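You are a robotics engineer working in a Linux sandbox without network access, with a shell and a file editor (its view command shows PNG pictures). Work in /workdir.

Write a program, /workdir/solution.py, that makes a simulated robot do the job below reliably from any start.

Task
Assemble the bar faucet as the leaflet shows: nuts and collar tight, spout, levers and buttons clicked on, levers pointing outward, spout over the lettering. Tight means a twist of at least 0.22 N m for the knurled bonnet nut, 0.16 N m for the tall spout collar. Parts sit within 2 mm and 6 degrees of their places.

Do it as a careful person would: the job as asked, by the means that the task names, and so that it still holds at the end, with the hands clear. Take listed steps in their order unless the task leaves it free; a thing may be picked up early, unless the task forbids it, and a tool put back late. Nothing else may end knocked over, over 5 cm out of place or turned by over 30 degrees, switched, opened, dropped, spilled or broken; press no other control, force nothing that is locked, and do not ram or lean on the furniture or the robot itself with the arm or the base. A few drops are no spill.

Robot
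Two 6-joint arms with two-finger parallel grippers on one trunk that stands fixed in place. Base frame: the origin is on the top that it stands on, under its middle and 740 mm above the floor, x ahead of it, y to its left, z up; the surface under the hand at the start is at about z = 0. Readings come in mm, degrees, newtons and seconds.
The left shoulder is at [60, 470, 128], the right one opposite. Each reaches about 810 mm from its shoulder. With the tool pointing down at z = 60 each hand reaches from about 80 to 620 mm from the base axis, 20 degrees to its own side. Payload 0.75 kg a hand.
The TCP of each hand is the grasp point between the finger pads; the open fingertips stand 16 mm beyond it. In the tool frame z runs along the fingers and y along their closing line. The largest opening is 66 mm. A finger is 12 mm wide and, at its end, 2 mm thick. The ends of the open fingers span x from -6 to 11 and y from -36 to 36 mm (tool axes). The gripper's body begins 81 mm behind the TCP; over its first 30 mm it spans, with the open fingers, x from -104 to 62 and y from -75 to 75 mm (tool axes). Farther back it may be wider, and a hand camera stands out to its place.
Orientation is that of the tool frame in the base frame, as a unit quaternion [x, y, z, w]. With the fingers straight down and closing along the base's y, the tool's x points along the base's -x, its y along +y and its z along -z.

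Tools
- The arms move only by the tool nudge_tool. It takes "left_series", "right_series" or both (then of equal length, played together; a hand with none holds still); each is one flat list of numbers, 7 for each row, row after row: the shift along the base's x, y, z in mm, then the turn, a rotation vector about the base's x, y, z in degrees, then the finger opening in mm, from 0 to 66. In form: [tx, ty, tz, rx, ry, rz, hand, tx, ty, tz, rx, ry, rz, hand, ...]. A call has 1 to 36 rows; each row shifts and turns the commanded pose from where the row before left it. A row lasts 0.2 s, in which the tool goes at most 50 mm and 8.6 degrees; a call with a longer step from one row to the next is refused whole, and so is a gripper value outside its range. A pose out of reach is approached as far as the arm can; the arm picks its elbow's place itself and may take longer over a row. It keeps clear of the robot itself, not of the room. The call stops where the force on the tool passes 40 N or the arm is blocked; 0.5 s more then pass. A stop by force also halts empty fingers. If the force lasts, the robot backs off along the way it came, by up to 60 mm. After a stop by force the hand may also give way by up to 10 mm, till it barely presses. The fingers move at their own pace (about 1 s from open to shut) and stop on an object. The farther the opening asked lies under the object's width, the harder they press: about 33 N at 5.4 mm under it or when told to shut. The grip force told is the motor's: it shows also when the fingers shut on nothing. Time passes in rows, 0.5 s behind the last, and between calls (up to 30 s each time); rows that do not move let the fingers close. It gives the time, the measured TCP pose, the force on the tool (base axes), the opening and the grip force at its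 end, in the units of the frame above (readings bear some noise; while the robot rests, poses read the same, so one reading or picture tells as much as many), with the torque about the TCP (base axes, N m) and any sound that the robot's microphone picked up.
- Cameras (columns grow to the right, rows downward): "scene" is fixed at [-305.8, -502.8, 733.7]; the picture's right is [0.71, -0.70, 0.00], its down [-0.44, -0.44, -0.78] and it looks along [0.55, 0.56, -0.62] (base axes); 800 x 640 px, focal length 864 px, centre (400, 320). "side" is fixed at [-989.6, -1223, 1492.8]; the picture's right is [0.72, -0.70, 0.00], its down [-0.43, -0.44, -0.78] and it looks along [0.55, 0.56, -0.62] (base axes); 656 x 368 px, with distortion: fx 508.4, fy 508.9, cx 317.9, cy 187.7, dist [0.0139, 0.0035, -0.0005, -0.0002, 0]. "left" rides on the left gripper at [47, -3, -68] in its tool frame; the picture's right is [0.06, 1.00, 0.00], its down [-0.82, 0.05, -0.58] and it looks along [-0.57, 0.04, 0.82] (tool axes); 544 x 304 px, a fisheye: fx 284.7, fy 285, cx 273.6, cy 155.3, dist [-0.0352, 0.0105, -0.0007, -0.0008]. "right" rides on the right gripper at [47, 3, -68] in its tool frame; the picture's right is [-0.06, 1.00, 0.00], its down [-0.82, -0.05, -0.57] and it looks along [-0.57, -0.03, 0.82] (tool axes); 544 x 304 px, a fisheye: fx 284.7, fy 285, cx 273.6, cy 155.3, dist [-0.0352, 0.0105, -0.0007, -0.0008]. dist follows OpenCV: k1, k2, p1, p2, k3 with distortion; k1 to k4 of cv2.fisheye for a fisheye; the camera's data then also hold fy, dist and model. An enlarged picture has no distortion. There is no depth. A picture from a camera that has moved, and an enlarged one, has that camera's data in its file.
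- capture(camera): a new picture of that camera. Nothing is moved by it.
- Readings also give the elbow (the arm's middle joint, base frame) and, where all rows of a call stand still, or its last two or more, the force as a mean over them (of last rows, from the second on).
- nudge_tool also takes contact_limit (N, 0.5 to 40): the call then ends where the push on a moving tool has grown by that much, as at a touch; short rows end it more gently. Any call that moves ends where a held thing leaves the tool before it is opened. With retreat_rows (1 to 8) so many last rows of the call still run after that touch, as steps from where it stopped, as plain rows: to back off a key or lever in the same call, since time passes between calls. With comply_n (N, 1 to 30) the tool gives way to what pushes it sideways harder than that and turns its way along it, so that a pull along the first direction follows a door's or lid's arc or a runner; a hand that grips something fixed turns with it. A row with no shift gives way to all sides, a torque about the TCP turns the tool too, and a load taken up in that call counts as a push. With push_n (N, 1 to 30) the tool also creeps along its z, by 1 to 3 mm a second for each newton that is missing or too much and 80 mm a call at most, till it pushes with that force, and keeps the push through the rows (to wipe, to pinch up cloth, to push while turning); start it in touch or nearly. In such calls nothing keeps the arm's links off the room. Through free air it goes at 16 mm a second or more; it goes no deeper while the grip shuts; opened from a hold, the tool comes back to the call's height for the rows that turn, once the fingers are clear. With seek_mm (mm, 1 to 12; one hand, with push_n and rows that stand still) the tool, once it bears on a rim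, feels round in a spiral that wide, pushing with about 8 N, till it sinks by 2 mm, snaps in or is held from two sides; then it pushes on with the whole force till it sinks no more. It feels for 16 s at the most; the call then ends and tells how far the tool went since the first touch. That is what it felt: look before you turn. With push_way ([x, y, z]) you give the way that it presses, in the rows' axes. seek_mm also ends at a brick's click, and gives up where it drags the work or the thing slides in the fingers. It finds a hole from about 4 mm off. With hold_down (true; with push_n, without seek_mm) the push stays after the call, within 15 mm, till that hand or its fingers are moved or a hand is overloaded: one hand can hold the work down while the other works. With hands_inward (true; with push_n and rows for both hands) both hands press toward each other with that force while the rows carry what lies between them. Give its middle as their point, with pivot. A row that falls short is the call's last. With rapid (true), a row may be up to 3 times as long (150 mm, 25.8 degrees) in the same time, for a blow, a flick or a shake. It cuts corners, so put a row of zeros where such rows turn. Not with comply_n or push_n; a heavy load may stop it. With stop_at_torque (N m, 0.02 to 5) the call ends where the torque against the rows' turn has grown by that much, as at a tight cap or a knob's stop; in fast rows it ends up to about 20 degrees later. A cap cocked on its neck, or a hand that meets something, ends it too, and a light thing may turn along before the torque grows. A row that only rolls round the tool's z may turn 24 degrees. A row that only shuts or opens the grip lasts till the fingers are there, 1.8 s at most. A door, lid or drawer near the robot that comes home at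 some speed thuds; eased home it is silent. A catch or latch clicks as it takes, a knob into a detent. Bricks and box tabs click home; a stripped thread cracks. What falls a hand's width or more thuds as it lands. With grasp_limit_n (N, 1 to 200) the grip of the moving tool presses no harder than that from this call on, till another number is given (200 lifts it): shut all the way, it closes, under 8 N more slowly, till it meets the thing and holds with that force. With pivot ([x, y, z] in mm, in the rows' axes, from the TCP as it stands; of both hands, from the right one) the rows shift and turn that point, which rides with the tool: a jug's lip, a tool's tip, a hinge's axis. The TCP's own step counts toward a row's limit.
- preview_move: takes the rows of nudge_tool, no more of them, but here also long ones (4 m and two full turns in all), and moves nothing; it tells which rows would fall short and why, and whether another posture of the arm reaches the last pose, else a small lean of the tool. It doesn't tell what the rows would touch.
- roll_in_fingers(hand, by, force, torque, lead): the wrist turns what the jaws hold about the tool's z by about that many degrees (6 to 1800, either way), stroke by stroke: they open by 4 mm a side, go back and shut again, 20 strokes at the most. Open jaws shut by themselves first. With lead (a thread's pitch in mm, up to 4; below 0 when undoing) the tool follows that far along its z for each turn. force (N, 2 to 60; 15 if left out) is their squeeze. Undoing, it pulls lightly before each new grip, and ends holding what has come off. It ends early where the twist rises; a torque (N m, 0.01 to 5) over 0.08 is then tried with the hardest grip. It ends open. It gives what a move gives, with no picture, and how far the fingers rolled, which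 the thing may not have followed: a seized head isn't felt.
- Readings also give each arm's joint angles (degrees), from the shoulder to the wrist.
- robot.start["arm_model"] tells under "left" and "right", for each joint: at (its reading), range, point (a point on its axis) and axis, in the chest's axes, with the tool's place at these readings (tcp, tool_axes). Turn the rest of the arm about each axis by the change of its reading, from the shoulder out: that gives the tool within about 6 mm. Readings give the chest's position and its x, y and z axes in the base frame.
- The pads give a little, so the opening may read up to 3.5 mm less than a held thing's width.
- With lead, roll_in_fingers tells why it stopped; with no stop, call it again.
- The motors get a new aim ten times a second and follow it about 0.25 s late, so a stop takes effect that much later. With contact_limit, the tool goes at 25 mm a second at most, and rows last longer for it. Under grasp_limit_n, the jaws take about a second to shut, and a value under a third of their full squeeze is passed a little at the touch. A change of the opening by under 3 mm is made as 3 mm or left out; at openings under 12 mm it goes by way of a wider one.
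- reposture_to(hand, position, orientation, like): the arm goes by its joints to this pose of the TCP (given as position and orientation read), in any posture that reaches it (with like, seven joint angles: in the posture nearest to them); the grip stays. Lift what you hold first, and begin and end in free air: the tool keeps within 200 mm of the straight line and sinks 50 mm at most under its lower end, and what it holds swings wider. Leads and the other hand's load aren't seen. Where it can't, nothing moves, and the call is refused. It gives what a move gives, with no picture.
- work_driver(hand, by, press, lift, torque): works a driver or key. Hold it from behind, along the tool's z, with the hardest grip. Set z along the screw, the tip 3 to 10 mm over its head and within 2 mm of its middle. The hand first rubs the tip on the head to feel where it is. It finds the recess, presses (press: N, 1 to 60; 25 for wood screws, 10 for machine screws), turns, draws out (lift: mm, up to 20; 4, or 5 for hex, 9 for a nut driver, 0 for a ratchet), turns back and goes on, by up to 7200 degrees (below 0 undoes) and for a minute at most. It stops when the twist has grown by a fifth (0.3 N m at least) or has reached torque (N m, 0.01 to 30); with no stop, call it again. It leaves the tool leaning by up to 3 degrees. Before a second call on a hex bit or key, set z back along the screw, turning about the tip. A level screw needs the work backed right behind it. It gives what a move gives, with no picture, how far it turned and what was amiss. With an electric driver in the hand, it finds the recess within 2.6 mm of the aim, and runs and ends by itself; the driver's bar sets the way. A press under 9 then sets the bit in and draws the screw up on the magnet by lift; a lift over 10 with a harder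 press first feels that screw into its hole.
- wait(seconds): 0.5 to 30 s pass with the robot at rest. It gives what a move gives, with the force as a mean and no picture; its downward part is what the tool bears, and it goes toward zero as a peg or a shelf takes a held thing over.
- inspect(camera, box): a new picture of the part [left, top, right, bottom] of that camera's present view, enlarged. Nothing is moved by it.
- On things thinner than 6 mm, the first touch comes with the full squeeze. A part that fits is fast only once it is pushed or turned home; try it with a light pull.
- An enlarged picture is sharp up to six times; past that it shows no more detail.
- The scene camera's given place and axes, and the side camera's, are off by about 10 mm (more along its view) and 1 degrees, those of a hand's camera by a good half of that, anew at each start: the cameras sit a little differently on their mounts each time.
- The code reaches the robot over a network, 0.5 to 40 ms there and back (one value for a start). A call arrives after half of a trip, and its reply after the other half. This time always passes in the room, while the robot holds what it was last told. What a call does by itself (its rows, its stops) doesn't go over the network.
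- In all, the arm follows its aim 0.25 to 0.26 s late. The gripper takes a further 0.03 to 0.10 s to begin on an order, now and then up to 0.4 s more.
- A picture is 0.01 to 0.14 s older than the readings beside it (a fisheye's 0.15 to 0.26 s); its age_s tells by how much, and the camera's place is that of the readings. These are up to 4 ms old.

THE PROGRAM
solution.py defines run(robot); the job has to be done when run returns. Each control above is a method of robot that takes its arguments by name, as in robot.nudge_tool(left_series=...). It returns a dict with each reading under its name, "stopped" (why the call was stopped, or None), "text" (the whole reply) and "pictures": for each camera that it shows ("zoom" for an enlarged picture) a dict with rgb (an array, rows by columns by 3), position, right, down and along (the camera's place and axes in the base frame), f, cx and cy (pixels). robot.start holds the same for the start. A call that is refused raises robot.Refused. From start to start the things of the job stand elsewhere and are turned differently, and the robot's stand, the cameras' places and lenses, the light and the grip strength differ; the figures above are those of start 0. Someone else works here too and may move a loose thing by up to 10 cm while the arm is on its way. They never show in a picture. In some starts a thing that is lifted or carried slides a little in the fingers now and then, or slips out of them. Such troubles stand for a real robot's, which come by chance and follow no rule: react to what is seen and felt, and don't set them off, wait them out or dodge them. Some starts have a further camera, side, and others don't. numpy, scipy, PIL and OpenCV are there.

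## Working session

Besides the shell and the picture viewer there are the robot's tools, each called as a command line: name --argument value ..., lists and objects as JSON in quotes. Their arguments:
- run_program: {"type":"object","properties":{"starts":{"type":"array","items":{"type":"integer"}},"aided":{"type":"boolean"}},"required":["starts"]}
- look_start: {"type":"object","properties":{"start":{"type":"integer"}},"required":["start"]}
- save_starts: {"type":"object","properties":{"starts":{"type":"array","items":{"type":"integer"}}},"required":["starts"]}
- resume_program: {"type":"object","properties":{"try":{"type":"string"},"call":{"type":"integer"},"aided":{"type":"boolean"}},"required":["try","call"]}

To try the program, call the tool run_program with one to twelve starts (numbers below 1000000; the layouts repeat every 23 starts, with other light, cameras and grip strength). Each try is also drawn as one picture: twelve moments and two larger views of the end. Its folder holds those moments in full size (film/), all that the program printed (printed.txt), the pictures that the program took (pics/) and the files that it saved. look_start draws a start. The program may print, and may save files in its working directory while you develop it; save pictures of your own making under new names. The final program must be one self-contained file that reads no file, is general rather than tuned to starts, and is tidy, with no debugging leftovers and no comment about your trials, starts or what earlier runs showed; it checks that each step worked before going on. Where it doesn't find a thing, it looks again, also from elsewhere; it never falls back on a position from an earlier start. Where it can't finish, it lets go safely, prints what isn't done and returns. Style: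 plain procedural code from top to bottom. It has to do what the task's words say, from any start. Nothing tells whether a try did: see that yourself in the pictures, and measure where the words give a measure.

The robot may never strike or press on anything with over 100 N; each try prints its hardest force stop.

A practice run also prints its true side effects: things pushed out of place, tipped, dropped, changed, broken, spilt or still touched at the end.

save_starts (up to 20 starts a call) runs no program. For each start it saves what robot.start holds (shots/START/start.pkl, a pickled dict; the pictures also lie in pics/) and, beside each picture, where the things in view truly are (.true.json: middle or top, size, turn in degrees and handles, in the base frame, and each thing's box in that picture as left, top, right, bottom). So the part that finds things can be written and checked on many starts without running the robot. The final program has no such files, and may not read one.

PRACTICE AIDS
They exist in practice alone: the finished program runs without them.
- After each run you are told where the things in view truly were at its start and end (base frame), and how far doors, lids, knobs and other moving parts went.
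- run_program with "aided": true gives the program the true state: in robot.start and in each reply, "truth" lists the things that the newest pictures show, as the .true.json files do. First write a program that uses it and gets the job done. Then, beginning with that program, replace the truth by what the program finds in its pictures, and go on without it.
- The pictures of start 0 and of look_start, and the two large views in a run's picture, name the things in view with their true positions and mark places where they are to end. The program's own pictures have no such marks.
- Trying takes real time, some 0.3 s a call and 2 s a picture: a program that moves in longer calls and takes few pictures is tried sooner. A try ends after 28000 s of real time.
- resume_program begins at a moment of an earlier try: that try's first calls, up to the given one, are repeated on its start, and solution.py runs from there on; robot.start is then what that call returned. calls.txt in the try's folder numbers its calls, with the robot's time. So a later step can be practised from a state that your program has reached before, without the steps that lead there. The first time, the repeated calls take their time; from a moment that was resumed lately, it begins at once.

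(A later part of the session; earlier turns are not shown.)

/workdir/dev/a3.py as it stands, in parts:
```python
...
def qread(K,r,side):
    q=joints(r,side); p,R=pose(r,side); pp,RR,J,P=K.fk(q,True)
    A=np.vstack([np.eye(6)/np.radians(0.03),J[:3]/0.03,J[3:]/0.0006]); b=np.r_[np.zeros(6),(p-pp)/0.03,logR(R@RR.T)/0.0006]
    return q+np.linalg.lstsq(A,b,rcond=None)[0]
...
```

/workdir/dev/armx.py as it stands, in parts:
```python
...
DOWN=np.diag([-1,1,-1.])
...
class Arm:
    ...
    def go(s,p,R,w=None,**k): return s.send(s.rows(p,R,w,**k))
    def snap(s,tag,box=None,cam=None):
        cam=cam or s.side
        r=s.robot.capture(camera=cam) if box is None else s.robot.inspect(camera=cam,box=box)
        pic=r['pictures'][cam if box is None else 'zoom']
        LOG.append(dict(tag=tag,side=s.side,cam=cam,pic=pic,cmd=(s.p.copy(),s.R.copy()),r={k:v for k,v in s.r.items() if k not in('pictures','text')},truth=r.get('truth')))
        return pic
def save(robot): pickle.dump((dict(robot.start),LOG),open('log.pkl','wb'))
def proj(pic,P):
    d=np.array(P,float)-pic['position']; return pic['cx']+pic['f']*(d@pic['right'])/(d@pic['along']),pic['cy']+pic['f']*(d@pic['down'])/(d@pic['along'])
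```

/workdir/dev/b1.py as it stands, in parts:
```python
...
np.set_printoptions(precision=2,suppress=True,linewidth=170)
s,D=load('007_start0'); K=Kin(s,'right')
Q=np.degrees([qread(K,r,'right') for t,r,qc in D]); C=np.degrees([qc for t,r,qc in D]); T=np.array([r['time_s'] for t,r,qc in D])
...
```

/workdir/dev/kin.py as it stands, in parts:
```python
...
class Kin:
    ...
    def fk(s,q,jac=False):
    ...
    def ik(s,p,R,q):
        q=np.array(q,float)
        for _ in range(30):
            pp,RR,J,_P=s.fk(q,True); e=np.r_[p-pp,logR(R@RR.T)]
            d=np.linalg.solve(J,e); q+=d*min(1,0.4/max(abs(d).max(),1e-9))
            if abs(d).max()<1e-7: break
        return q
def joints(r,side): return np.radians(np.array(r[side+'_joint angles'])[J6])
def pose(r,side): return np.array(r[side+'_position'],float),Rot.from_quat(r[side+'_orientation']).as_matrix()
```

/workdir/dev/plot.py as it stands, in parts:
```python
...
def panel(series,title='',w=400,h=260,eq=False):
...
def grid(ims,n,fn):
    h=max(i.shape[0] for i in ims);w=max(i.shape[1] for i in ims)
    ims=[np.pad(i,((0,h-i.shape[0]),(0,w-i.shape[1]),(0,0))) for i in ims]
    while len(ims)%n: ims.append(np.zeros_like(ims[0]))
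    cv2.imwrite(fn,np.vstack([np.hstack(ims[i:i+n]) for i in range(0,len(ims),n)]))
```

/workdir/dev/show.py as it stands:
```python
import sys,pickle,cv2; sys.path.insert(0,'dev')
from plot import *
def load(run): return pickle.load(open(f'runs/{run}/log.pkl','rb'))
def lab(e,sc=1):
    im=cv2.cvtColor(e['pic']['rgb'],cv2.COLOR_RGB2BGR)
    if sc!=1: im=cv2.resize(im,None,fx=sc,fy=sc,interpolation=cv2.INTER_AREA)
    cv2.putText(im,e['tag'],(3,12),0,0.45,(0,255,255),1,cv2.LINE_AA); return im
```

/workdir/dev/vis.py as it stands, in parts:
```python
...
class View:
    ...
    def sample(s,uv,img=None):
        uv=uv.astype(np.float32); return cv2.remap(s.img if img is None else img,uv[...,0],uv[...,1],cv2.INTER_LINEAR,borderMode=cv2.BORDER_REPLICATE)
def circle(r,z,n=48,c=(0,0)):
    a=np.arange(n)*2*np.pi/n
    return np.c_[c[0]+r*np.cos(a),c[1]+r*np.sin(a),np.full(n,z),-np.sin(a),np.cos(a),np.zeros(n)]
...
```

View /workdir/m0.png

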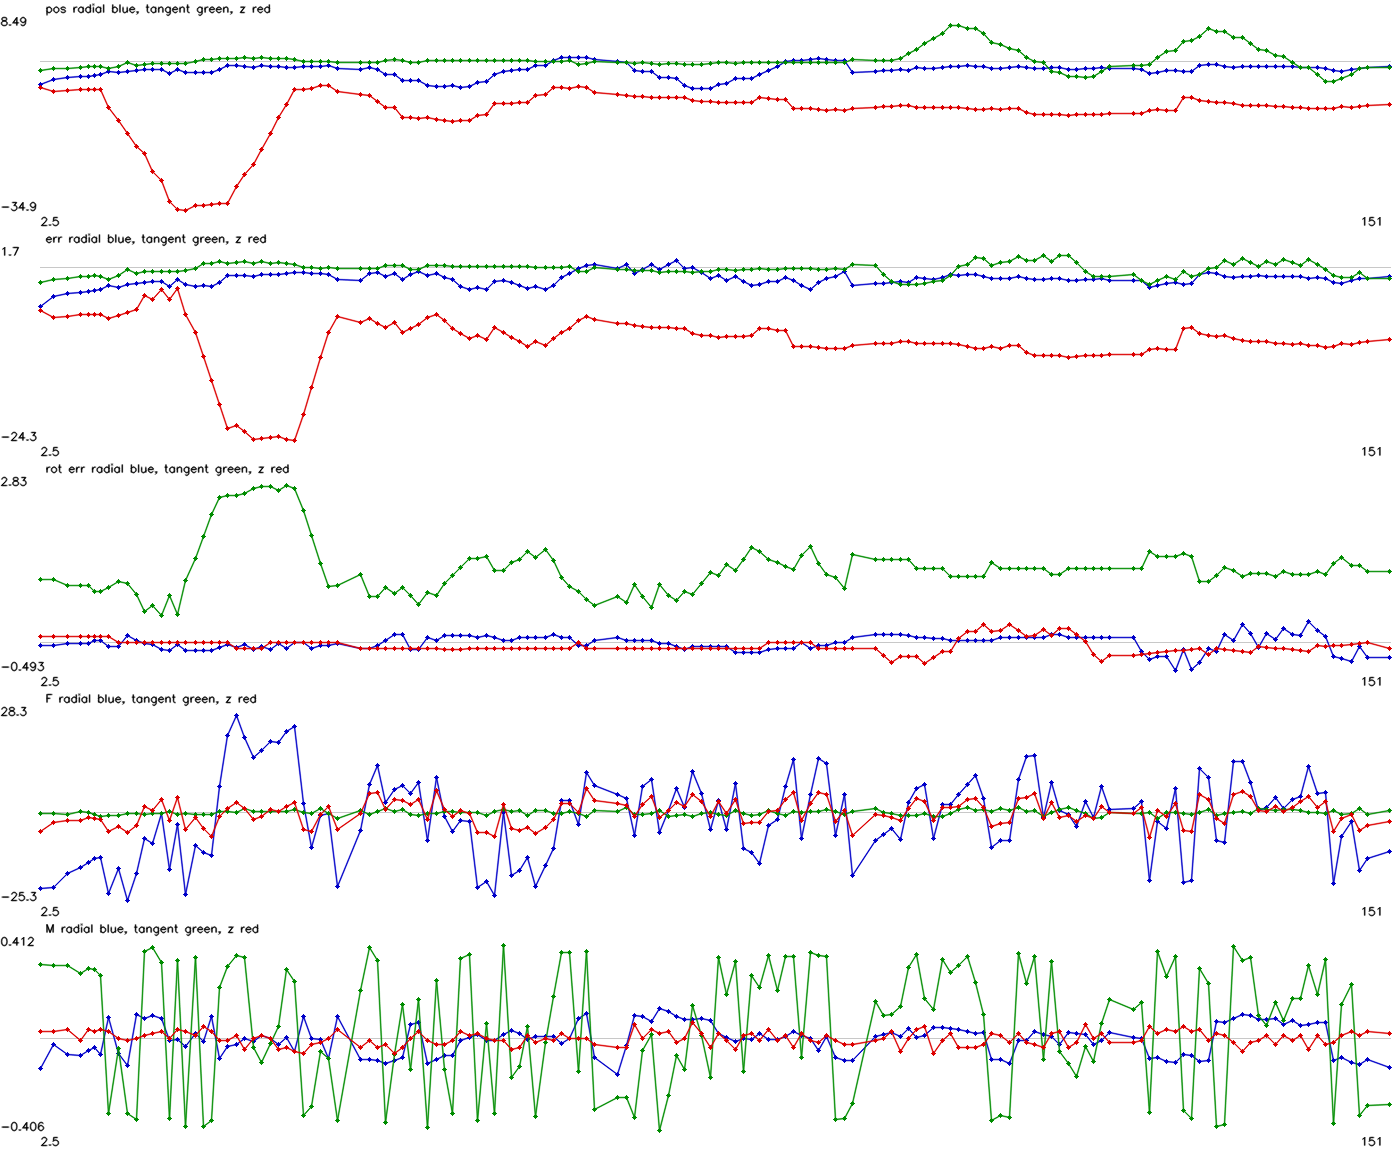

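```bash
cd /workdir; cat > dev/e4.py <<'EOF'
def run(robot):
    side='right'; K=Kin(robot.start,side); D=[]
    def rec(tag,r): D.append((tag,{k:v for k,v in r.items() if k not in('pictures','truth')},qc.copy()))
    robot.nudge_tool(left_series=[-10,30,0,0,0,0,66]*4)
    p=np.array([290,-20,140.]); R=DOWN
    r=robot.reposture_to(hand=side,position=list(p),orientation=list(Rot.from_matrix(R).as_quat()))
    qc=K.ik(p,R,joints(r,side)); rec('rep',r)
    Z=[0,0,0,0,0,0,66]
    def rep(tag,f,n=12,**k):
        for i in range(n): rec(tag,robot.nudge_tool(right_series=f((-1)**i),**k))
    rep('zero',lambda s:Z)
    rep('tiny',lambda s:[.01*s,0,0,0,0,0,66])
    rep('zero',lambda s:Z)
    rep('0.2',lambda s:[.2*s,0,0,0,0,0,66])
    rep('zero',lambda s:Z*5)
    rep('roll',lambda s:[0,0,0,0,0,2*s,66])
    rep('back',lambda s:[1,0,0,0,0,0,66,-1,0,0,0,0,0,66]+Z*5)
    rep('grip',lambda s:[0,0,0,0,0,0,60-5*s],6)
    rep('lim',lambda s:[.2*s,0,0,0,0,0,66],contact_limit=30)
    rep('dith',lambda s:sum([[0,0,a*(-1)**i,0,0,0,66]+[0,0,-a*(-1)**i,0,0,0,66] for i,a in enumerate(np.linspace(20,1,12))],[]))
    rep('zero',lambda s:Z*5,5)
    pickle.dump((dict(robot.start),D),open('log.pkl','wb'))
EOF
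cat dev/kin.py dev/armx.py dev/e4.py > solution.py; sed -i 's/007_start0/008_start0/' dev/b1.py
```

```text
(no output)
```

run_program --starts '[0]'

```text
start 0: the program ran to its end; ended at 173 s after 121 calls; force stops 0; side effects: none; picture: runs/008_start0/film.png
truly, at the start (base frame, mm): brass tap body middle [248.0, 7.0, 36.0], turned -88.0 degrees; chrome deck cover middle [385.0, 316.0, 18.0], turned 154.0 degrees; seat seal middle [196.0, 168.0, 15.0], turned 162.0 degrees; seat seal middle [324.0, 412.0, 5.0], turned 70.0 degrees; seat seal middle [429.0, 202.0, 5.0], turned 35.0 degrees; valve cartridge middle [263.0, 320.0, 33.0], turned -92.0 degrees; valve cartridge middle [151.0, -26.0, 23.0], turned 173.0 degrees; knurled bonnet nut middle [394.0, 91.0, 16.0], turned -113.0 degrees; knurled bonnet nut middle [290.0, -369.0, 21.0], turned 11.0 degrees; tall spout collar middle [325.0, -207.0, 28.0], turned 54.0 degrees; red banded lever middle [260.0, -202.0, 24.0], turned -90.0 degrees; blue banded lever middle [193.0, -230.0, 24.0], turned -5.0 degrees; index button middle [380.0, -165.0, 16.0], turned -90.0 degrees; index button middle [380.0, -225.0, 16.0], turned -90.0 degrees; gooseneck spout middle [325.0, -310.0, 100.0], turned -90.0 degrees; spout parts board middle [285.0, -240.0, 27.0], turned -90.0 degrees
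truly, at the end (base frame, mm): brass tap body middle [248.0, 7.0, 36.0], turned -88.0 degrees; chrome deck cover middle [385.0, 316.0, 18.0], turned 154.0 degrees; seat seal middle [196.0, 168.0, 15.0], turned 162.0 degrees; seat seal middle [324.0, 412.0, 5.0], turned 70.0 degrees; seat seal middle [429.0, 202.0, 5.0], turned 35.0 degrees; valve cartridge middle [263.0, 320.0, 33.0], turned -92.0 degrees; valve cartridge middle [151.0, -26.0, 23.0], turned 173.0 degrees; knurled bonnet nut middle [394.0, 91.0, 16.0], turned -113.0 degrees; knurled bonnet nut middle [290.0, -369.0, 21.0], turned 11.0 degrees; tall spout collar middle [325.0, -207.0, 28.0], turned 54.0 degrees; red banded lever middle [260.0, -202.0, 24.0], turned -90.0 degrees; blue banded lever middle [193.0, -230.0, 24.0], turned -5.0 degrees; index button middle [380.0, -165.0, 16.0], turned -90.0 degrees; index button middle [380.0, -225.0, 16.0], turned -90.0 degrees; gooseneck spout middle [325.0, -310.0, 100.0], turned -90.0 degrees; valve parts board middle [272.0, 274.0, 5.0], turned -92.0 degrees
```

```bash
cd /workdir; cat >> dev/b1.py <<'EOF'
T=np.arange(len(D)); grid([panel([(T,X[:,j]) for j in range(3)],n+' radial blue, tangent green, z red',1400,230) for n,X in(('err',E),('rot err',A),('F',F),('M',M))],1,'m0.png')
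EOF
python3 dev/b1.py
```

```text
(no output)
```

View /workdir/m0.png

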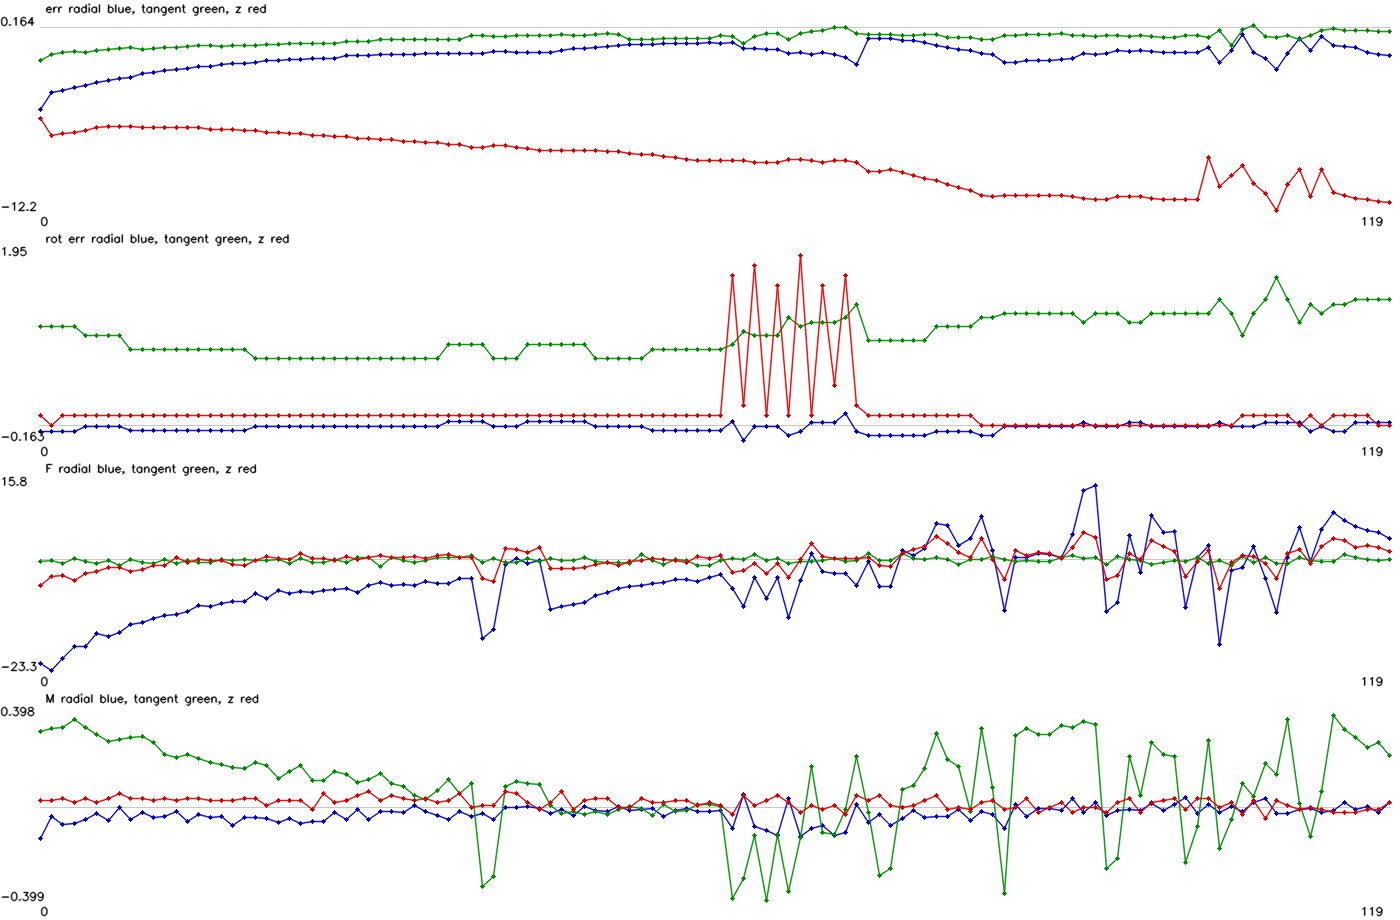

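```bash
cd /workdir
cat > dev/e5.py <<'EOF'
def run(robot):
    L=Arm(robot,'left'); Rr=Arm(robot,'right'); sc=robot.start['pictures']['scene']
    Rr.go([200,-330,300],DOWN)
    z=np.array(sc['right']); a=np.array(sc['along']); d=np.array(sc['down'])
    L.go([330,170,260],DOWN)
    for x,w in ((d,36),(d*.707+a*.707,36),(a,36),(a,66),(a,0),(-d,36),(-a,36)):
        x=x/np.linalg.norm(x); R=Rot.from_matrix(np.array([x,np.cross(z,x),z]).T).as_matrix()
        if x@a<-.9: L.go([440,90,260],Rot.from_matrix(np.array([d,np.cross(z,d),z]).T).as_matrix(),w,still=6)
        L.go([440,90,260],R,w,still=6); print(L.r['left_joint angles'])
        p,R=pose(L.r,'left')
        for back,h in ((90,130),(25,55)):
            u,v=proj(sc,p-back*R[:,2]); L.snap('g',[int(u-h),int(v-h*.8),int(u+h),int(v+h*.8)],'scene')
    save(robot)
EOF
cat dev/kin.py dev/armx.py dev/e5.py > solution.py
```

```text
(no output)
```

run_program --starts '[0]'

```text
start 0: the program ran to its end; ended at 26 s after 24 calls; force stops 0; side effects: none; picture: runs/009_start0/film.png
truly, at the start (base frame, mm): brass tap body middle [248.0, 7.0, 36.0], turned -88.0 degrees; chrome deck cover middle [385.0, 316.0, 18.0], turned 154.0 degrees; seat seal middle [196.0, 168.0, 15.0], turned 162.0 degrees; seat seal middle [324.0, 412.0, 5.0], turned 70.0 degrees; seat seal middle [429.0, 202.0, 5.0], turned 35.0 degrees; valve cartridge middle [263.0, 320.0, 33.0], turned -92.0 degrees; valve cartridge middle [151.0, -26.0, 23.0], turned 173.0 degrees; knurled bonnet nut middle [394.0, 91.0, 16.0], turned -113.0 degrees; knurled bonnet nut middle [290.0, -369.0, 21.0], turned 11.0 degrees; tall spout collar middle [325.0, -207.0, 28.0], turned 54.0 degrees; red banded lever middle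 [260.0, -202.0, 24.0], turned -90.0 degrees; blue banded lever middle [193.0, -230.0, 24.0], turned -5.0 degrees; index button middle [380.0, -165.0, 16.0], turned -90.0 degrees; index button middle [380.0, -225.0, 16.0], turned -90.0 degrees; gooseneck spout middle [325.0, -310.0, 100.0], turned -90.0 degrees; spout parts board middle [285.0, -240.0, 27.0], turned -90.0 degrees
truly, at the end (base frame, mm): brass tap body middle [248.0, 7.0, 36.0], turned -88.0 degrees; chrome deck cover middle [385.0, 316.0, 18.0], turned 154.0 degrees; seat seal middle [196.0, 168.0, 15.0], turned 162.0 degrees; seat seal middle [324.0, 412.0, 5.0], turned 70.0 degrees; seat seal middle [429.0, 202.0, 5.0], turned 35.0 degrees; valve cartridge middle [263.0, 320.0, 33.0], turned -92.0 degrees; valve cartridge middle [151.0, -26.0, 23.0], turned 173.0 degrees; knurled bonnet nut middle [394.0, 91.0, 16.0], turned -113.0 degrees; knurled bonnet nut middle [290.0, -369.0, 21.0], turned 11.0 degrees; tall spout collar middle [325.0, -207.0, 28.0], turned 54.0 degrees; red banded lever middle [260.0, -202.0, 24.0], turned -90.0 degrees; blue banded lever middle [193.0, -230.0, 24.0], turned -5.0 degrees; index button middle [380.0, -165.0, 16.0], turned -90.0 degrees; index button middle [380.0, -225.0, 16.0], turned -90.0 degrees; gooseneck spout middle [325.0, -310.0, 100.0], turned -90.0 degrees; leaflet middle [568.0, -3.0, 133.0], turned -91.0 degrees
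[46.5, -4.6, 0.0, 112.9, -35.4, 3.8, 75.9]
[55.1, -2.3, 0.0, 115.0, -105.7, 25.8, 107.2]
[58.3, 2.9, 0.0, 119.4, -128.7, 45.6, 88.7]
[58.3, 2.9, 0.0, 119.4, -128.4, 45.6, 88.1]
[58.3, 2.9, 0.0, 119.4, -128.4, 45.7, 88.1]
[47.6, 9.8, 0.0, 125.9, -175.0, 65.7, 43.1]
[58.7, 3.9, 0.0, 119.2, -124.7, 43.3, 89.3]
```

```bash
cd /workdir; cat > dev/b2.py <<'EOF'
import sys; sys.path.insert(0,'dev')
from show import *; from kin import *; from vis import *
s,L=load('009_start0')
def ortho_view(e,ax,xr,yr,res,st):
    v=View(e['pic']); p,R=pose(e['r'],'left')
    Zs,Us=np.meshgrid(np.arange(xr[0],xr[1],res),np.arange(yr[0],yr[1],res)); P=np.zeros(Zs.shape+(3,)); P[...,2]=Zs; P[...,ax]=Us
    im=v.sample(v.pix(app(inv(v.T)@T4(R,p),P)),v.rgb); im=(255*(im/255.)**.55).astype(np.uint8)[...,::-1].copy()
    for z in range(xr[0],xr[1],st):
        cv2.putText(im,str(z),(int((z-xr[0])/res),10),0,.35,(0,255,255))
        for u in range(yr[0],yr[1],st): cv2.circle(im,(int((z-xr[0])/res),int((u-yr[0])/res)),1,(0,0,255),-1)
    for u in range(yr[0],yr[1],st): cv2.putText(im,str(u),(0,int((u-yr[0])/res)+4),0,.35,(0,255,255))
    return im
grid([ortho_view(L[0],0,(-240,40),(-120,100),.35,20),ortho_view(L[4],1,(-240,40),(-100,100),.35,20),ortho_view(L[1],0,(-90,30),(-40,50),.15,10),ortho_view(L[5],1,(-90,30),(-50,50),.15,10)],2,'m0.png')
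EOF
python3 dev/b2.py
```

```text
(no output)
```

View /workdir/m0.png

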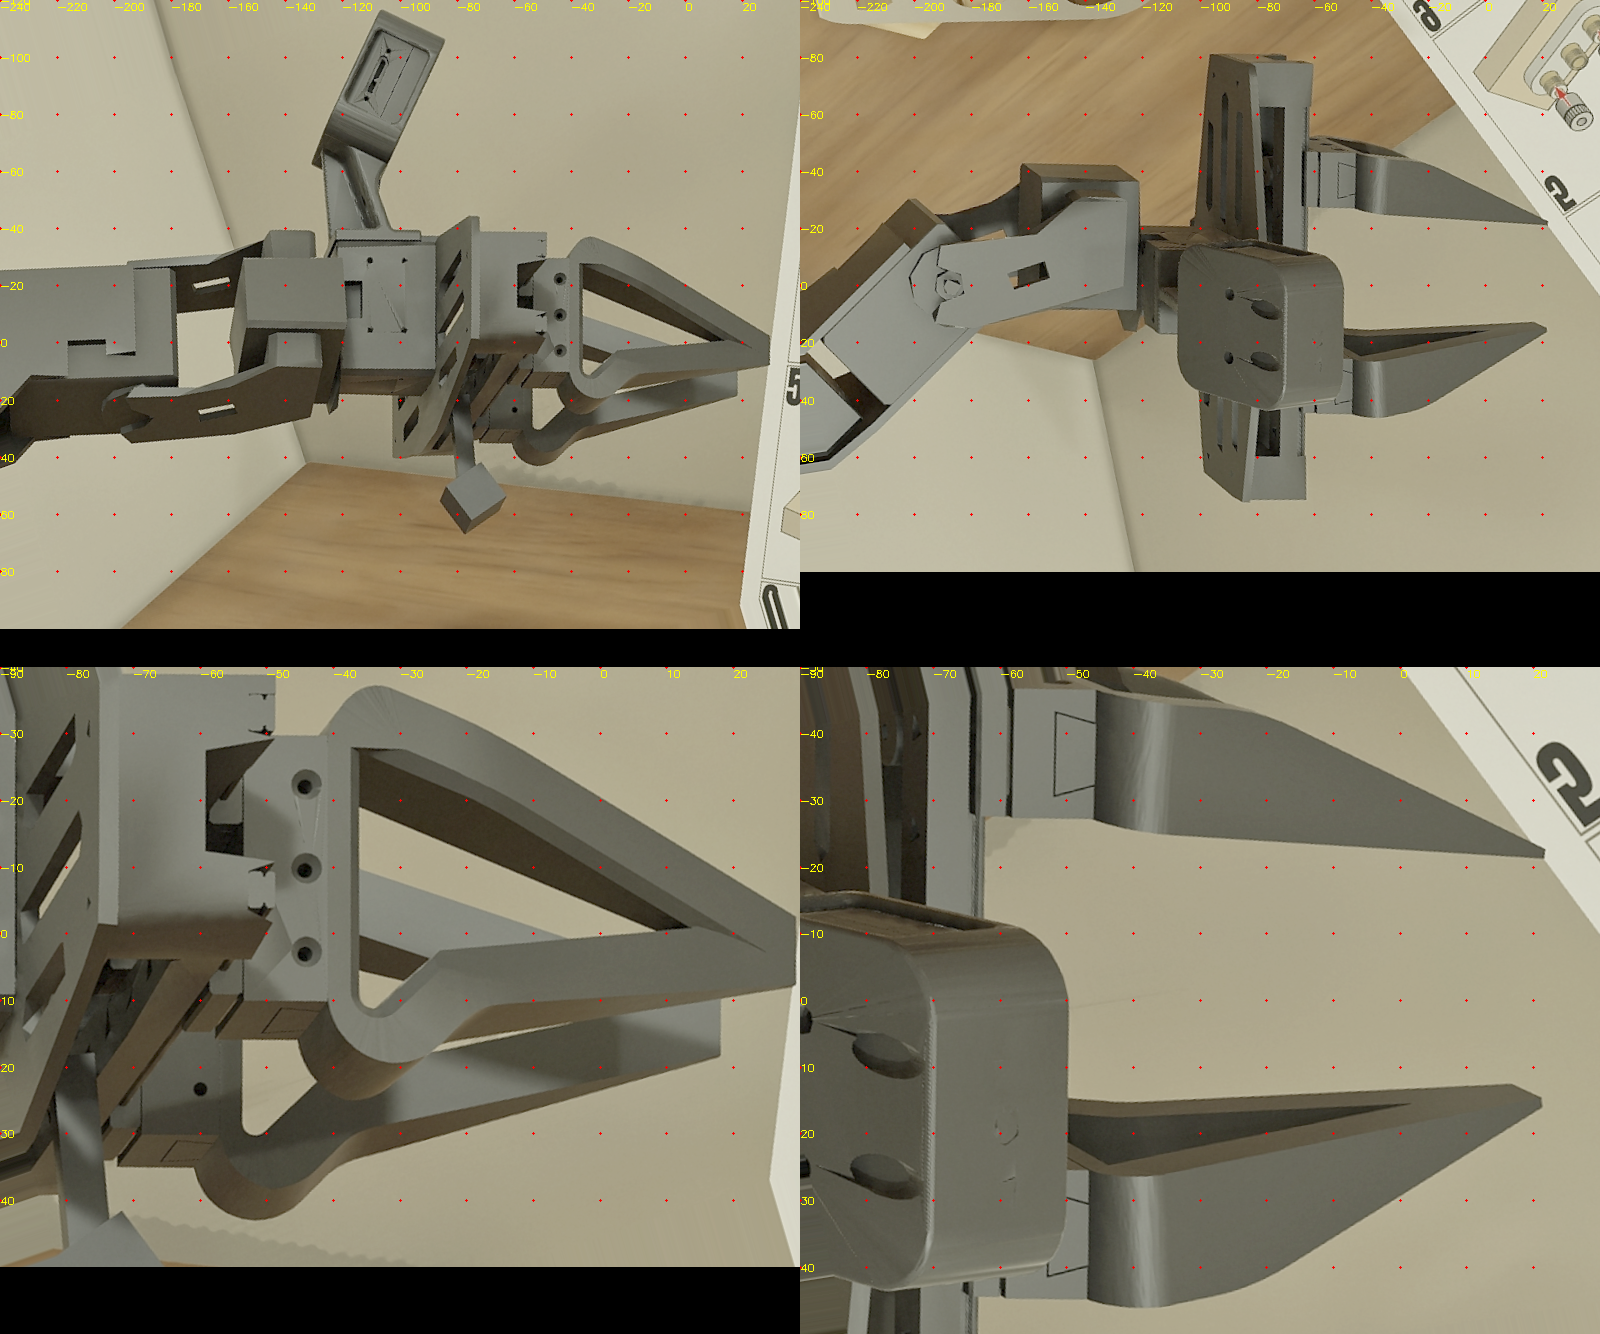

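```bash
cd /workdir
cat > dev/b3.py <<'EOF'
import sys; sys.path.insert(0,'dev')
from show import *; from kin import *; from a3 import qread
np.set_printoptions(precision=2,suppress=True,linewidth=170)
s,D=load('007_start0'); K=Kin(s,'right')
Q=np.degrees([qread(K,r,'right') for t,r,qc in D]); C=np.degrees([qc for t,r,qc in D]); T=np.array([r['time_s'] for t,r,qc in D])
tau=[]
for (t,r,qc),q in zip(D,Q):
    p,R,J,P=K.fk(np.radians(q),True); A=J[3:].T; F=np.array(r['right_ft_force']); M=np.array(r['right_wrist_torque'])
    tau.append([A[j]@(np.cross(P[4]-P[j],F)/1000+M) for j in range(6)])
tau=np.array(tau)
grid([panel([(C[:,j]-Q[:,j],tau[:,j],0)],'tau vs cmd-q %d'%j,500,260) for j in range(6)],3,'m0.png')
print(s['pictures']['right'].keys(), {k:v for k,v in s['pictures']['right'].items() if k!='rgb'})
EOF
python3 dev/b3.py
```

```text
dict_keys(['position', 'right', 'down', 'along', 'f', 'cx', 'cy', 'fy', 'dist', 'model', 'age_s', 'rgb']) {'position': array([ 284. , -122.8,  295.1]), 'right': array([ 0.06,  1.  , -0.01]), 'down': array([ 0.82, -0.04,  0.57]), 'along': array([ 0.57, -0.04, -0.82]), 'f': 284.7, 'cx': 273.6, 'cy': 155.3, 'fy': 285.0, 'dist': array([-0.04,  0.01, -0.  , -0.  ]), 'model': 'fisheye', 'age_s': 0.201}
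```

View /workdir/m0.png

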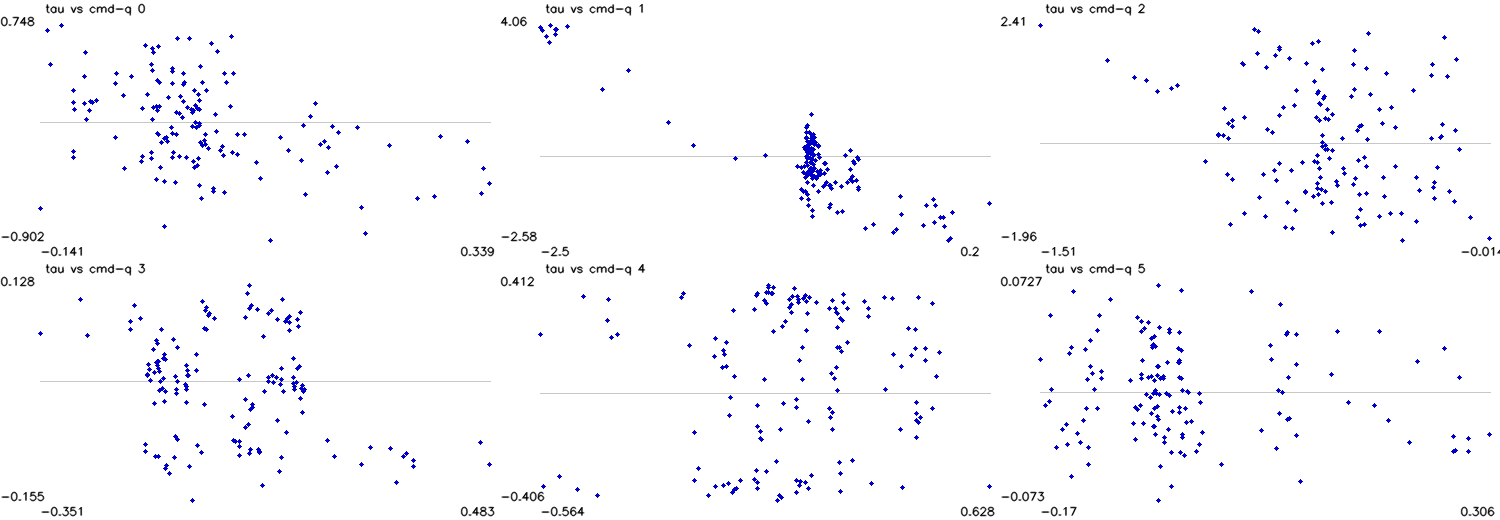

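View /workdir/start0/pics/000_side.png

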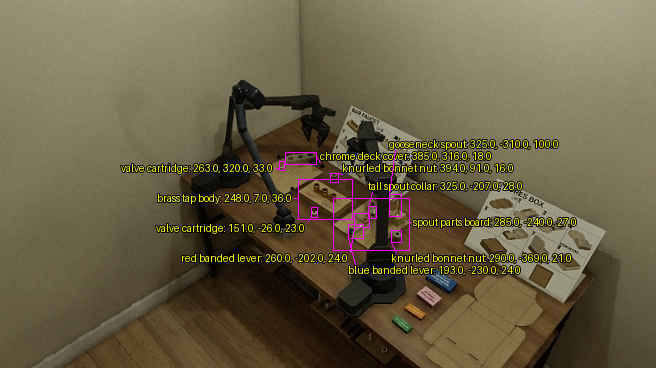

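```bash
cd /workdir; df -h . | tail -1; du -sh runs/*; ls runs/009_start0 runs/009_start0/pics | head -30; head -c 700 runs/009_start0/calls.txt; cat runs/006_start0/pics/$(ls runs/006_start0/pics | grep json | grep -v true | sed -n 9p); free -m; nproc
```

```text
/dev/vda        252G  2.0G   80G   3% /
15M	runs/002_start1
8.4M	runs/003_start0
9.2M	runs/004_start0
9.4M	runs/004_start1
8.7M	runs/004_start2
9.2M	runs/004_start3
123M	runs/005_start0
130M	runs/005_start1
77M	runs/006_start0
77M	runs/006_start2
77M	runs/006_start3
9.3M	runs/007_start0
8.9M	runs/007_start2
9.2M	runs/008_start0
38M	runs/009_start0
runs/009_start0:
calls.txt
film
film.png
log.pkl
pics
printed.txt
solution.py

runs/009_start0/pics:
000_left.json
000_left.png
000_right.json
000_right.png
000_scene.json
000_scene.png
000_side.json
000_side.png
005_zoom.json
005_zoom.png
006_zoom.json
006_zoom.png
008_zoom.json
008_zoom.png
009_zoom.json
009_zoom.png
012_zoom.json
012_zoom.png
013_zoom.json
013_zoom.png
1 2.2 s nudge_tool
2 3.3 s nudge_tool
3 5.8 s nudge_tool
4 5.9 s inspect
5 5.9 s inspect
6 8.9 s nudge_tool
7 8.9 s inspect
8 8.9 s inspect
9 11.9 s nudge_tool
10 11.9 s inspect
11 11.9 s inspect
12 15.1 s nudge_tool
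13 15.1 s inspect
14 15.2 s inspect
15 17.9 s nudge_tool
16 17.9 s inspect
17 18.0 s inspect
18 20.9 s nudge_tool
19 20.9 s inspect
20 21.0 s inspect
21 21.7 s nudge_tool
22 25.8 s nudge_tool
23 25.9 s inspect
24 25.9 s inspect
{"position": [180.1, 189.5, 279.3], "right": [-0.3102, 0.9502, 0.0308], "down": [0.9082, 0.2866, 0.3051], "along": [0.2811, 0.1226, -0.9518], "f": 284.7, "cx": 273.6, "cy": 155.3, "fy": 285.0, "dist": [-0.0352, 0.0105, -0.0007, -0.0008], "model": "fisheye", "age_s": 0.232}               total        used        free      shared  buff/cache   available
Mem:            3984         341        3560          13         302        3643
Swap:              0           0           0
2
```

```bash
mkdir -p /workdir/src; cd /workdir; cat > src/00_head.py <<'EOF'
"""Assemble the bar faucet with two arms and their hand cameras.

Lengths are in millimetres. A pose is a 4 x 4 matrix in the base frame unless its name says otherwise.
"""
from types import SimpleNamespace as Record

import cv2
import numpy as np
from scipy.spatial.transform import Rotation

cv2.setNumThreads(1)
RANDOM = np.random.default_rng(0)
DEGREE = np.pi / 180
UP = np.array([0.0, 0.0, 1.0])
DOWN = np.diag([-1.0, 1.0, -1.0])

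EOF
cat > src/10_geometry.py <<'EOF'

# ---------------------------------------------------------------- geometry

def turn(vector):
    return cv2.Rodrigues(np.asarray(vector, float))[0]


def turn_vector(rotation):
    return Rotation.from_matrix(rotation).as_rotvec()


def about(axis, degrees):
    return turn(np.eye(3)["xyz".index(axis)] * degrees * DEGREE)


def nearest_rotation(matrix):
    left, _, right = np.linalg.svd(matrix)
    return left @ right


def unit(vector):
    return vector / np.maximum(np.linalg.norm(vector, axis=-1, keepdims=True), 1e-9)


def pose(place=(0, 0, 0), rotation=np.eye(3)):
    result = np.eye(4)
    result[:3, :3], result[:3, 3] = rotation, place
    return result


def inverse(frame):
    return pose(-frame[:3, :3].T @ frame[:3, 3], frame[:3, :3].T)


def apply(frame, points):
    return np.asarray(points, float) @ frame[:3, :3].T + frame[:3, 3]


def raised(frame, height):
    return pose(UP * height) @ frame


def twisted(frame, twist):
    """The frame after a shift and a turn (six numbers) in its own axes."""
    return frame @ pose(twist[:3], turn(twist[3:]))


def twist_between(first, second):
    step = inverse(first) @ second
    return np.r_[step[:3, 3], turn_vector(step[:3, :3])]


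def angle_between(first, second):
    return np.arccos(np.clip(unit(first) @ unit(second), -1, 1)) / DEGREE


def spread(across, along, tilt, yaw):
    """Covariance of a twist, from its deviations in millimetres and degrees."""
    return np.diag(np.r_[across, across, along, np.array([tilt, tilt, yaw]) * DEGREE] ** 2)

EOF
cat > src/20_arm.py <<'EOF'

# ---------------------------------------------------------------- arms

JOINTS = [0, 1, 3, 4, 5, 6]
SHOULDER = 1
SHOULDER_STIFFNESS = 2.3 / DEGREE
SHOULDER_FRICTION = {1: -1.7, -1: 3.2}
WIDE_OPEN = 66.0


def make_arm(job, side):
    start = job.robot.start
    model = start["arm_model"][side]
    chest = np.round(start["chest position"])
    arm = Record(job=job, side=side, opening=WIDE_OPEN, held=None, offsets=np.zeros(6),
                 zero=np.radians(model["at"])[JOINTS],
                 limits=np.radians(np.array(model["range"])[JOINTS] + [4, -4]),
                 pivots=np.array(model["point"])[JOINTS] + chest,
                 axes=unit(np.array(model["axis"])[JOINTS]),
                 home=pose(model["tcp"] + chest, nearest_rotation(np.transpose(model["tool_axes"]))))
    read(arm, start)
    arm.given_mount = arm.mount = inverse(tool_pose(arm)) @ camera_pose(start["pictures"][side])
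    return arm


def forward(arm, joints):
    """Tool pose, its Jacobian and the joints' pivots."""
    frame, axes, pivots = np.eye(4), [], []
    for axis, pivot, angle in zip(arm.axes, arm.pivots, joints - arm.zero):
        axes.append(frame[:3, :3] @ axis)
        pivots.append(apply(frame, pivot))
        rotation = turn(axis * angle)
        frame = frame @ pose(pivot - rotation @ pivot, rotation)
    tool, axes, pivots = frame @ arm.home, np.array(axes), np.array(pivots)
    return tool, np.hstack([np.cross(axes, tool[:3, 3] - pivots), axes]).T, pivots


def pose_error(tool, goal):
    return np.r_[goal[:3, 3] - tool[:3, 3], turn_vector(goal[:3, :3] @ tool[:3, :3].T)]


def solve(arm, goal, joints):
    """Joint angles near the given ones that reach the goal, or None."""
    for _ in range(25):
        tool, jacobian, _ = forward(arm, joints)
        step = np.linalg.lstsq(jacobian, pose_error(tool, goal), rcond=None)[0]
        size = abs(step).max()
        joints = joints + step * min(1, 0.4 / (size + 1e-9))
        if size < 1e-3:
            return joints
    return None


def joints_for(arm, goal):
    """True joint angles, elbow up and within their limits, that reach the goal, or None."""
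    outward = goal[:3, 3] - arm.pivots[0]
    joints = np.radians([0, 10, 90, 0, 80, 0.0])
    joints[0] = np.arctan2(outward[1], outward[0]) * arm.axes[0, 2]
    tool, jacobian, _ = forward(arm, joints)
    joints[5] = pose_error(tool, goal)[3:] @ jacobian[3:, 5]
    joints = solve(arm, goal, joints)
    if joints is None:
        return None
    joints = (joints + np.pi) % (2 * np.pi) - np.pi
    low, high = arm.limits.T + arm.offsets
    return joints if (joints > low).all() and (joints < high).all() else None


def tool_pose(arm):
    return forward(arm, arm.joints + arm.offsets)[0]


def read(arm, reply):
    """Take the arm's joint angles, its grip and the shoulder's torque from a reply."""
    joints = np.radians(reply[arm.side + "_joint angles"])[JOINTS]
    tool, jacobian, pivots = forward(arm, joints)
    rows = np.vstack([np.eye(6) / DEGREE, jacobian[:3]])
    miss = np.r_[np.zeros(6), reply[arm.side + "_position"] - tool[:3, 3]]
    arm.joints = joints + np.linalg.lstsq(rows, miss, rcond=None)[0]
    arm.width = reply[arm.side + "_width"]
    arm.squeeze = reply[arm.side + "_grasp_force"]
    moment = np.cross(pivots[4] - pivots[SHOULDER], reply[arm.side + "_ft_force"]) / 1000
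    arm.strain = jacobian[3:, SHOULDER] @ (moment + reply[arm.side + "_wrist_torque"])


def call(job, control, **arguments):
    reply = getattr(job.robot, control)(**arguments)
    for arm in job.arms:
        read(arm, reply)
    return reply


def send(arm, rows, **options):
    """Play rows of shift and turn with the arm's present opening."""
    for first in range(0, len(rows), 36):
        series = [float(value) for row in rows[first:first + 36] for value in (*row, arm.opening)]
        reply = call(arm.job, "nudge_tool", **{arm.side + "_series": series}, **options)
        if reply["stopped"]:
            break
    return reply


def rows_along(arm, path):
    """Rows that take the tool from where it is through a path of true joint angles."""
    rows, last = [], forward(arm, arm.joints)[0]
    for joints in path:
        tool = forward(arm, joints - arm.offsets)[0]
        step, last = pose_error(last, tool) / np.repeat([1, DEGREE], 3), tool
        count = int(max(np.linalg.norm(step[:3]) / 48, np.linalg.norm(step[3:]) / 8.4)) + 1
        rows += [step / count] * count
    return rows


def shoulder_lead(arm, way):
    """How much farther the shoulder must be told to go, to overcome its friction that way."""
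    return np.eye(6)[SHOULDER] * (arm.strain - SHOULDER_FRICTION[way]) / SHOULDER_STIFFNESS


def move(arm, goal, speed=36.0, rest=1, **options):
    """Take the tool along a straight line to the goal, at up to so many millimetres a row."""
    start, end = arm.joints + arm.offsets, joints_for(arm, goal)
    here = tool_pose(arm)[:3, 3]
    count = int(1.4 * max(np.linalg.norm(goal[:3, 3] - here) / speed, abs(end - start).max() / (8 * DEGREE))) + 1
    path, last, lead = [], start, np.zeros(6)
    for share in (1 - np.cos(np.arange(1, count + 1) * np.pi / count)) / 2:
        blend = start + share * (end - start)
        joints = solve(arm, pose(here + share * (goal[:3, 3] - here), forward(arm, blend)[0][:3, :3]), blend)
        joints = np.clip(blend if joints is None else joints, *(arm.limits.T + arm.offsets))
        new_lead = shoulder_lead(arm, 1 if joints[SHOULDER] > last[SHOULDER] else -1)
        if not path:
            path.append(start + new_lead)
        last, lead = joints, new_lead
        path.append(joints + lead)
    return send(arm, rows_along(arm, path) + [np.zeros(6)] * rest, **options)


def settle(arm, goal, tip=(0, 0, 0), tolerance=0.5):
    """Bring a point of the tool exactly to its place, leaving the sticky shoulder alone where it can."""
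    weights = np.diag([1, 1, 1, 20, 20, 20.0])
    for _ in range(8):
        joints = arm.joints + arm.offsets
        tool, jacobian, _ = forward(arm, joints)
        error = pose_error(tool @ pose(tip), goal @ pose(tip))
        if np.hypot(*error[:2]) < tolerance and abs(error[2]) < 2 * tolerance:
            return True
        jacobian[:3] += np.cross(jacobian[3:].T, tool[:3, :3] @ tip).T
        step = np.linalg.solve(jacobian, error)
        if abs(step[SHOULDER]) > 0.7 * DEGREE:
            step += shoulder_lead(arm, np.sign(step[SHOULDER]))
        else:
            jacobian[:, SHOULDER] = 0
            step = np.linalg.lstsq(weights @ jacobian, weights @ error, rcond=None)[0]
        if send(arm, rows_along(arm, [joints + step]) + [np.zeros(6)])["stopped"]:
            break
    return False


def set_fingers(arm, opening, **options):
    arm.opening = min(opening, WIDE_OPEN)
    return send(arm, [np.zeros(6)] * 2, **options)


def camera_pose(picture):
    return pose(picture["position"], nearest_rotation(np.transpose([picture[key] for key in ("right", "down", "along")])))

EOF
cat > dev/t1.py <<'EOF'
import pickle
def run(robot):
    job=Record(robot=robot); job.arms=[make_arm(job,s) for s in('left','right')]; L,R=job.arms; D=[]
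    global call
    c0=call; cur={}
    def call(job,control,**k):
        r=c0(job,control,**k); a=cur['a']
        D.append((cur['tag'],a.side,pose_error(tool_pose(a),cur['g']),a.strain,a.joints.copy(),r['time_s'])); return r
    rng=np.random.default_rng(1)
    def go(a,g,tag,f=move,**k): cur.update(a=a,g=g,tag=tag); f(a,g,**k)
    go(R,pose((200,-300,260),DOWN),'park')
    for a,sg in((L,1),(R,-1)):
        for x,y,z in((290,50,120),(290,-50,120),(290,0,120),(400,200,80),(170,160,80),(160,380,80),(330,-30,120),(250,50,120),(420,60,80),(270,0,120)):
            yaw=rng.uniform(-40,40)-sg*30; g=pose((x,y*sg,z),about('z',yaw)@DOWN)
            if sg<0 and y>300: continue
            go(a,raised(g,90),'transit'); go(a,raised(g,25),'down'); go(a,raised(g,25),'s1',settle,tolerance=.7)
            go(a,raised(g,6),'down2',speed=8); go(a,raised(g,6),'s2',settle); go(a,g,'s3',settle); go(a,raised(g,90),'lift')
        go(a,pose((200,300*sg,260),DOWN),'park')
    pickle.dump(D,open('log.pkl','wb'))
EOF
cat src/00* src/10* src/20* dev/t1.py > solution.py
```

```text
(no output)
```

run_program --starts '[1]'

```text
start 1: the program crashed; ended at 26 s after 22 calls; force stops 0; side effects: none; picture: runs/010_start1/film.png
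truly, at the start (base frame, mm): brass tap body middle [330.0, -1.0, 36.0], turned -88.0 degrees; chrome deck cover middle [370.0, 246.0, 18.0], turned 180.0 degrees; seat seal middle [206.0, 30.0, 5.0], turned 147.0 degrees; seat seal middle [163.0, 113.0, 5.0], turned -106.0 degrees; seat seal middle [219.0, 141.0, 10.0], turned 35.0 degrees; valve cartridge middle [320.0, 307.0, 33.0], turned -88.0 degrees; valve cartridge middle [197.0, 231.0, 23.0], turned 9.0 degrees; knurled bonnet nut middle [172.0, -284.0, 16.0], turned 8.0 degrees; knurled bonnet nut middle [479.0, -336.0, 16.0], turned 156.0 degrees; tall spout collar middle [211.0, -47.0, 18.0], turned 13.0 degrees; red banded lever middle [310.0, -202.0, 24.0], turned -90.0 degrees; blue banded lever middle [163.0, -136.0, 14.0], turned -160.0 degrees; index button middle [430.0, -165.0, 16.0], turned -90.0 degrees; index button middle [430.0, -225.0, 16.0], turned -90.0 degrees; gooseneck spout middle [375.0, -310.0, 100.0], turned -90.0 degrees; valve parts board middle [332.0, 263.0, 5.0], turned -88.0 degrees
truly, at the end (base frame, mm): brass tap body middle [330.0, -1.0, 36.0], turned -88.0 degrees; chrome deck cover middle [370.0, 246.0, 18.0], turned 180.0 degrees; seat seal middle [206.0, 30.0, 5.0], turned 147.0 degrees; seat seal middle [163.0, 113.0, 5.0], turned -106.0 degrees; seat seal middle [219.0, 141.0, 10.0], turned 35.0 degrees; valve cartridge middle [320.0, 307.0, 33.0], turned -88.0 degrees; valve cartridge middle [197.0, 231.0, 23.0], turned 9.0 degrees; knurled bonnet nut middle [172.0, -284.0, 16.0], turned 8.0 degrees; knurled bonnet nut middle [479.0, -336.0, 16.0], turned 156.0 degrees; tall spout collar middle [211.0, -47.0, 18.0], turned 13.0 degrees; red banded lever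 middle [310.0, -202.0, 24.0], turned -90.0 degrees; blue banded lever middle [163.0, -136.0, 14.0], turned -160.0 degrees; index button middle [430.0, -165.0, 16.0], turned -90.0 degrees; index button middle [430.0, -225.0, 16.0], turned -90.0 degrees; gooseneck spout middle [375.0, -310.0, 100.0], turned -90.0 degrees; valve parts board middle [332.0, 263.0, 5.0], turned -88.0 degrees
Traceback (most recent call last):
  File "solution.py", line 257, in run
    go(a,raised(g,90),'transit'); go(a,raised(g,25),'down'); go(a,raised(g,25),'s1',settle,tolerance=.7)
    ~~^^^^^^^^^^^^^^^^^^^^^^^^^^
  File "solution.py", line 251, in go
    def go(a,g,tag,f=move,**k): cur.update(a=a,g=g,tag=tag); f(a,g,**k)
                                                             ~^^^^^^^^^
  File "solution.py", line 199, in move
    count = int(1.4 * max(np.linalg.norm(goal[:3, 3] - here) / speed, abs(end - start).max() / (8 * DEGREE))) + 1
                                                                          ~~~~^~~~~~~
TypeError: unsupported operand type(s) for -: 'NoneType' and 'float'
```

```bash
cd /workdir; python3 -c "
import pickle,numpy as np
np.set_printoptions(precision=1,suppress=True,linewidth=170)
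D=pickle.load(open('runs/010_start1/log.pkl','rb'))
for t,s,e,st,q,tm in D[:75]: print(t,e[:3],np.degrees(e[3:]),round(st,1))
import collections; print(collections.Counter(d[0] for d in D))
"
```

```text
Traceback (most recent call last):
  File "<string>", line 4, in <module>
    D=pickle.load(open('runs/010_start1/log.pkl','rb'))
                  ~~~~^^^^^^^^^^^^^^^^^^^^^^^^^^^^^^^^
FileNotFoundError: [Errno 2] No such file or directory: 'runs/010_start1/log.pkl'
```

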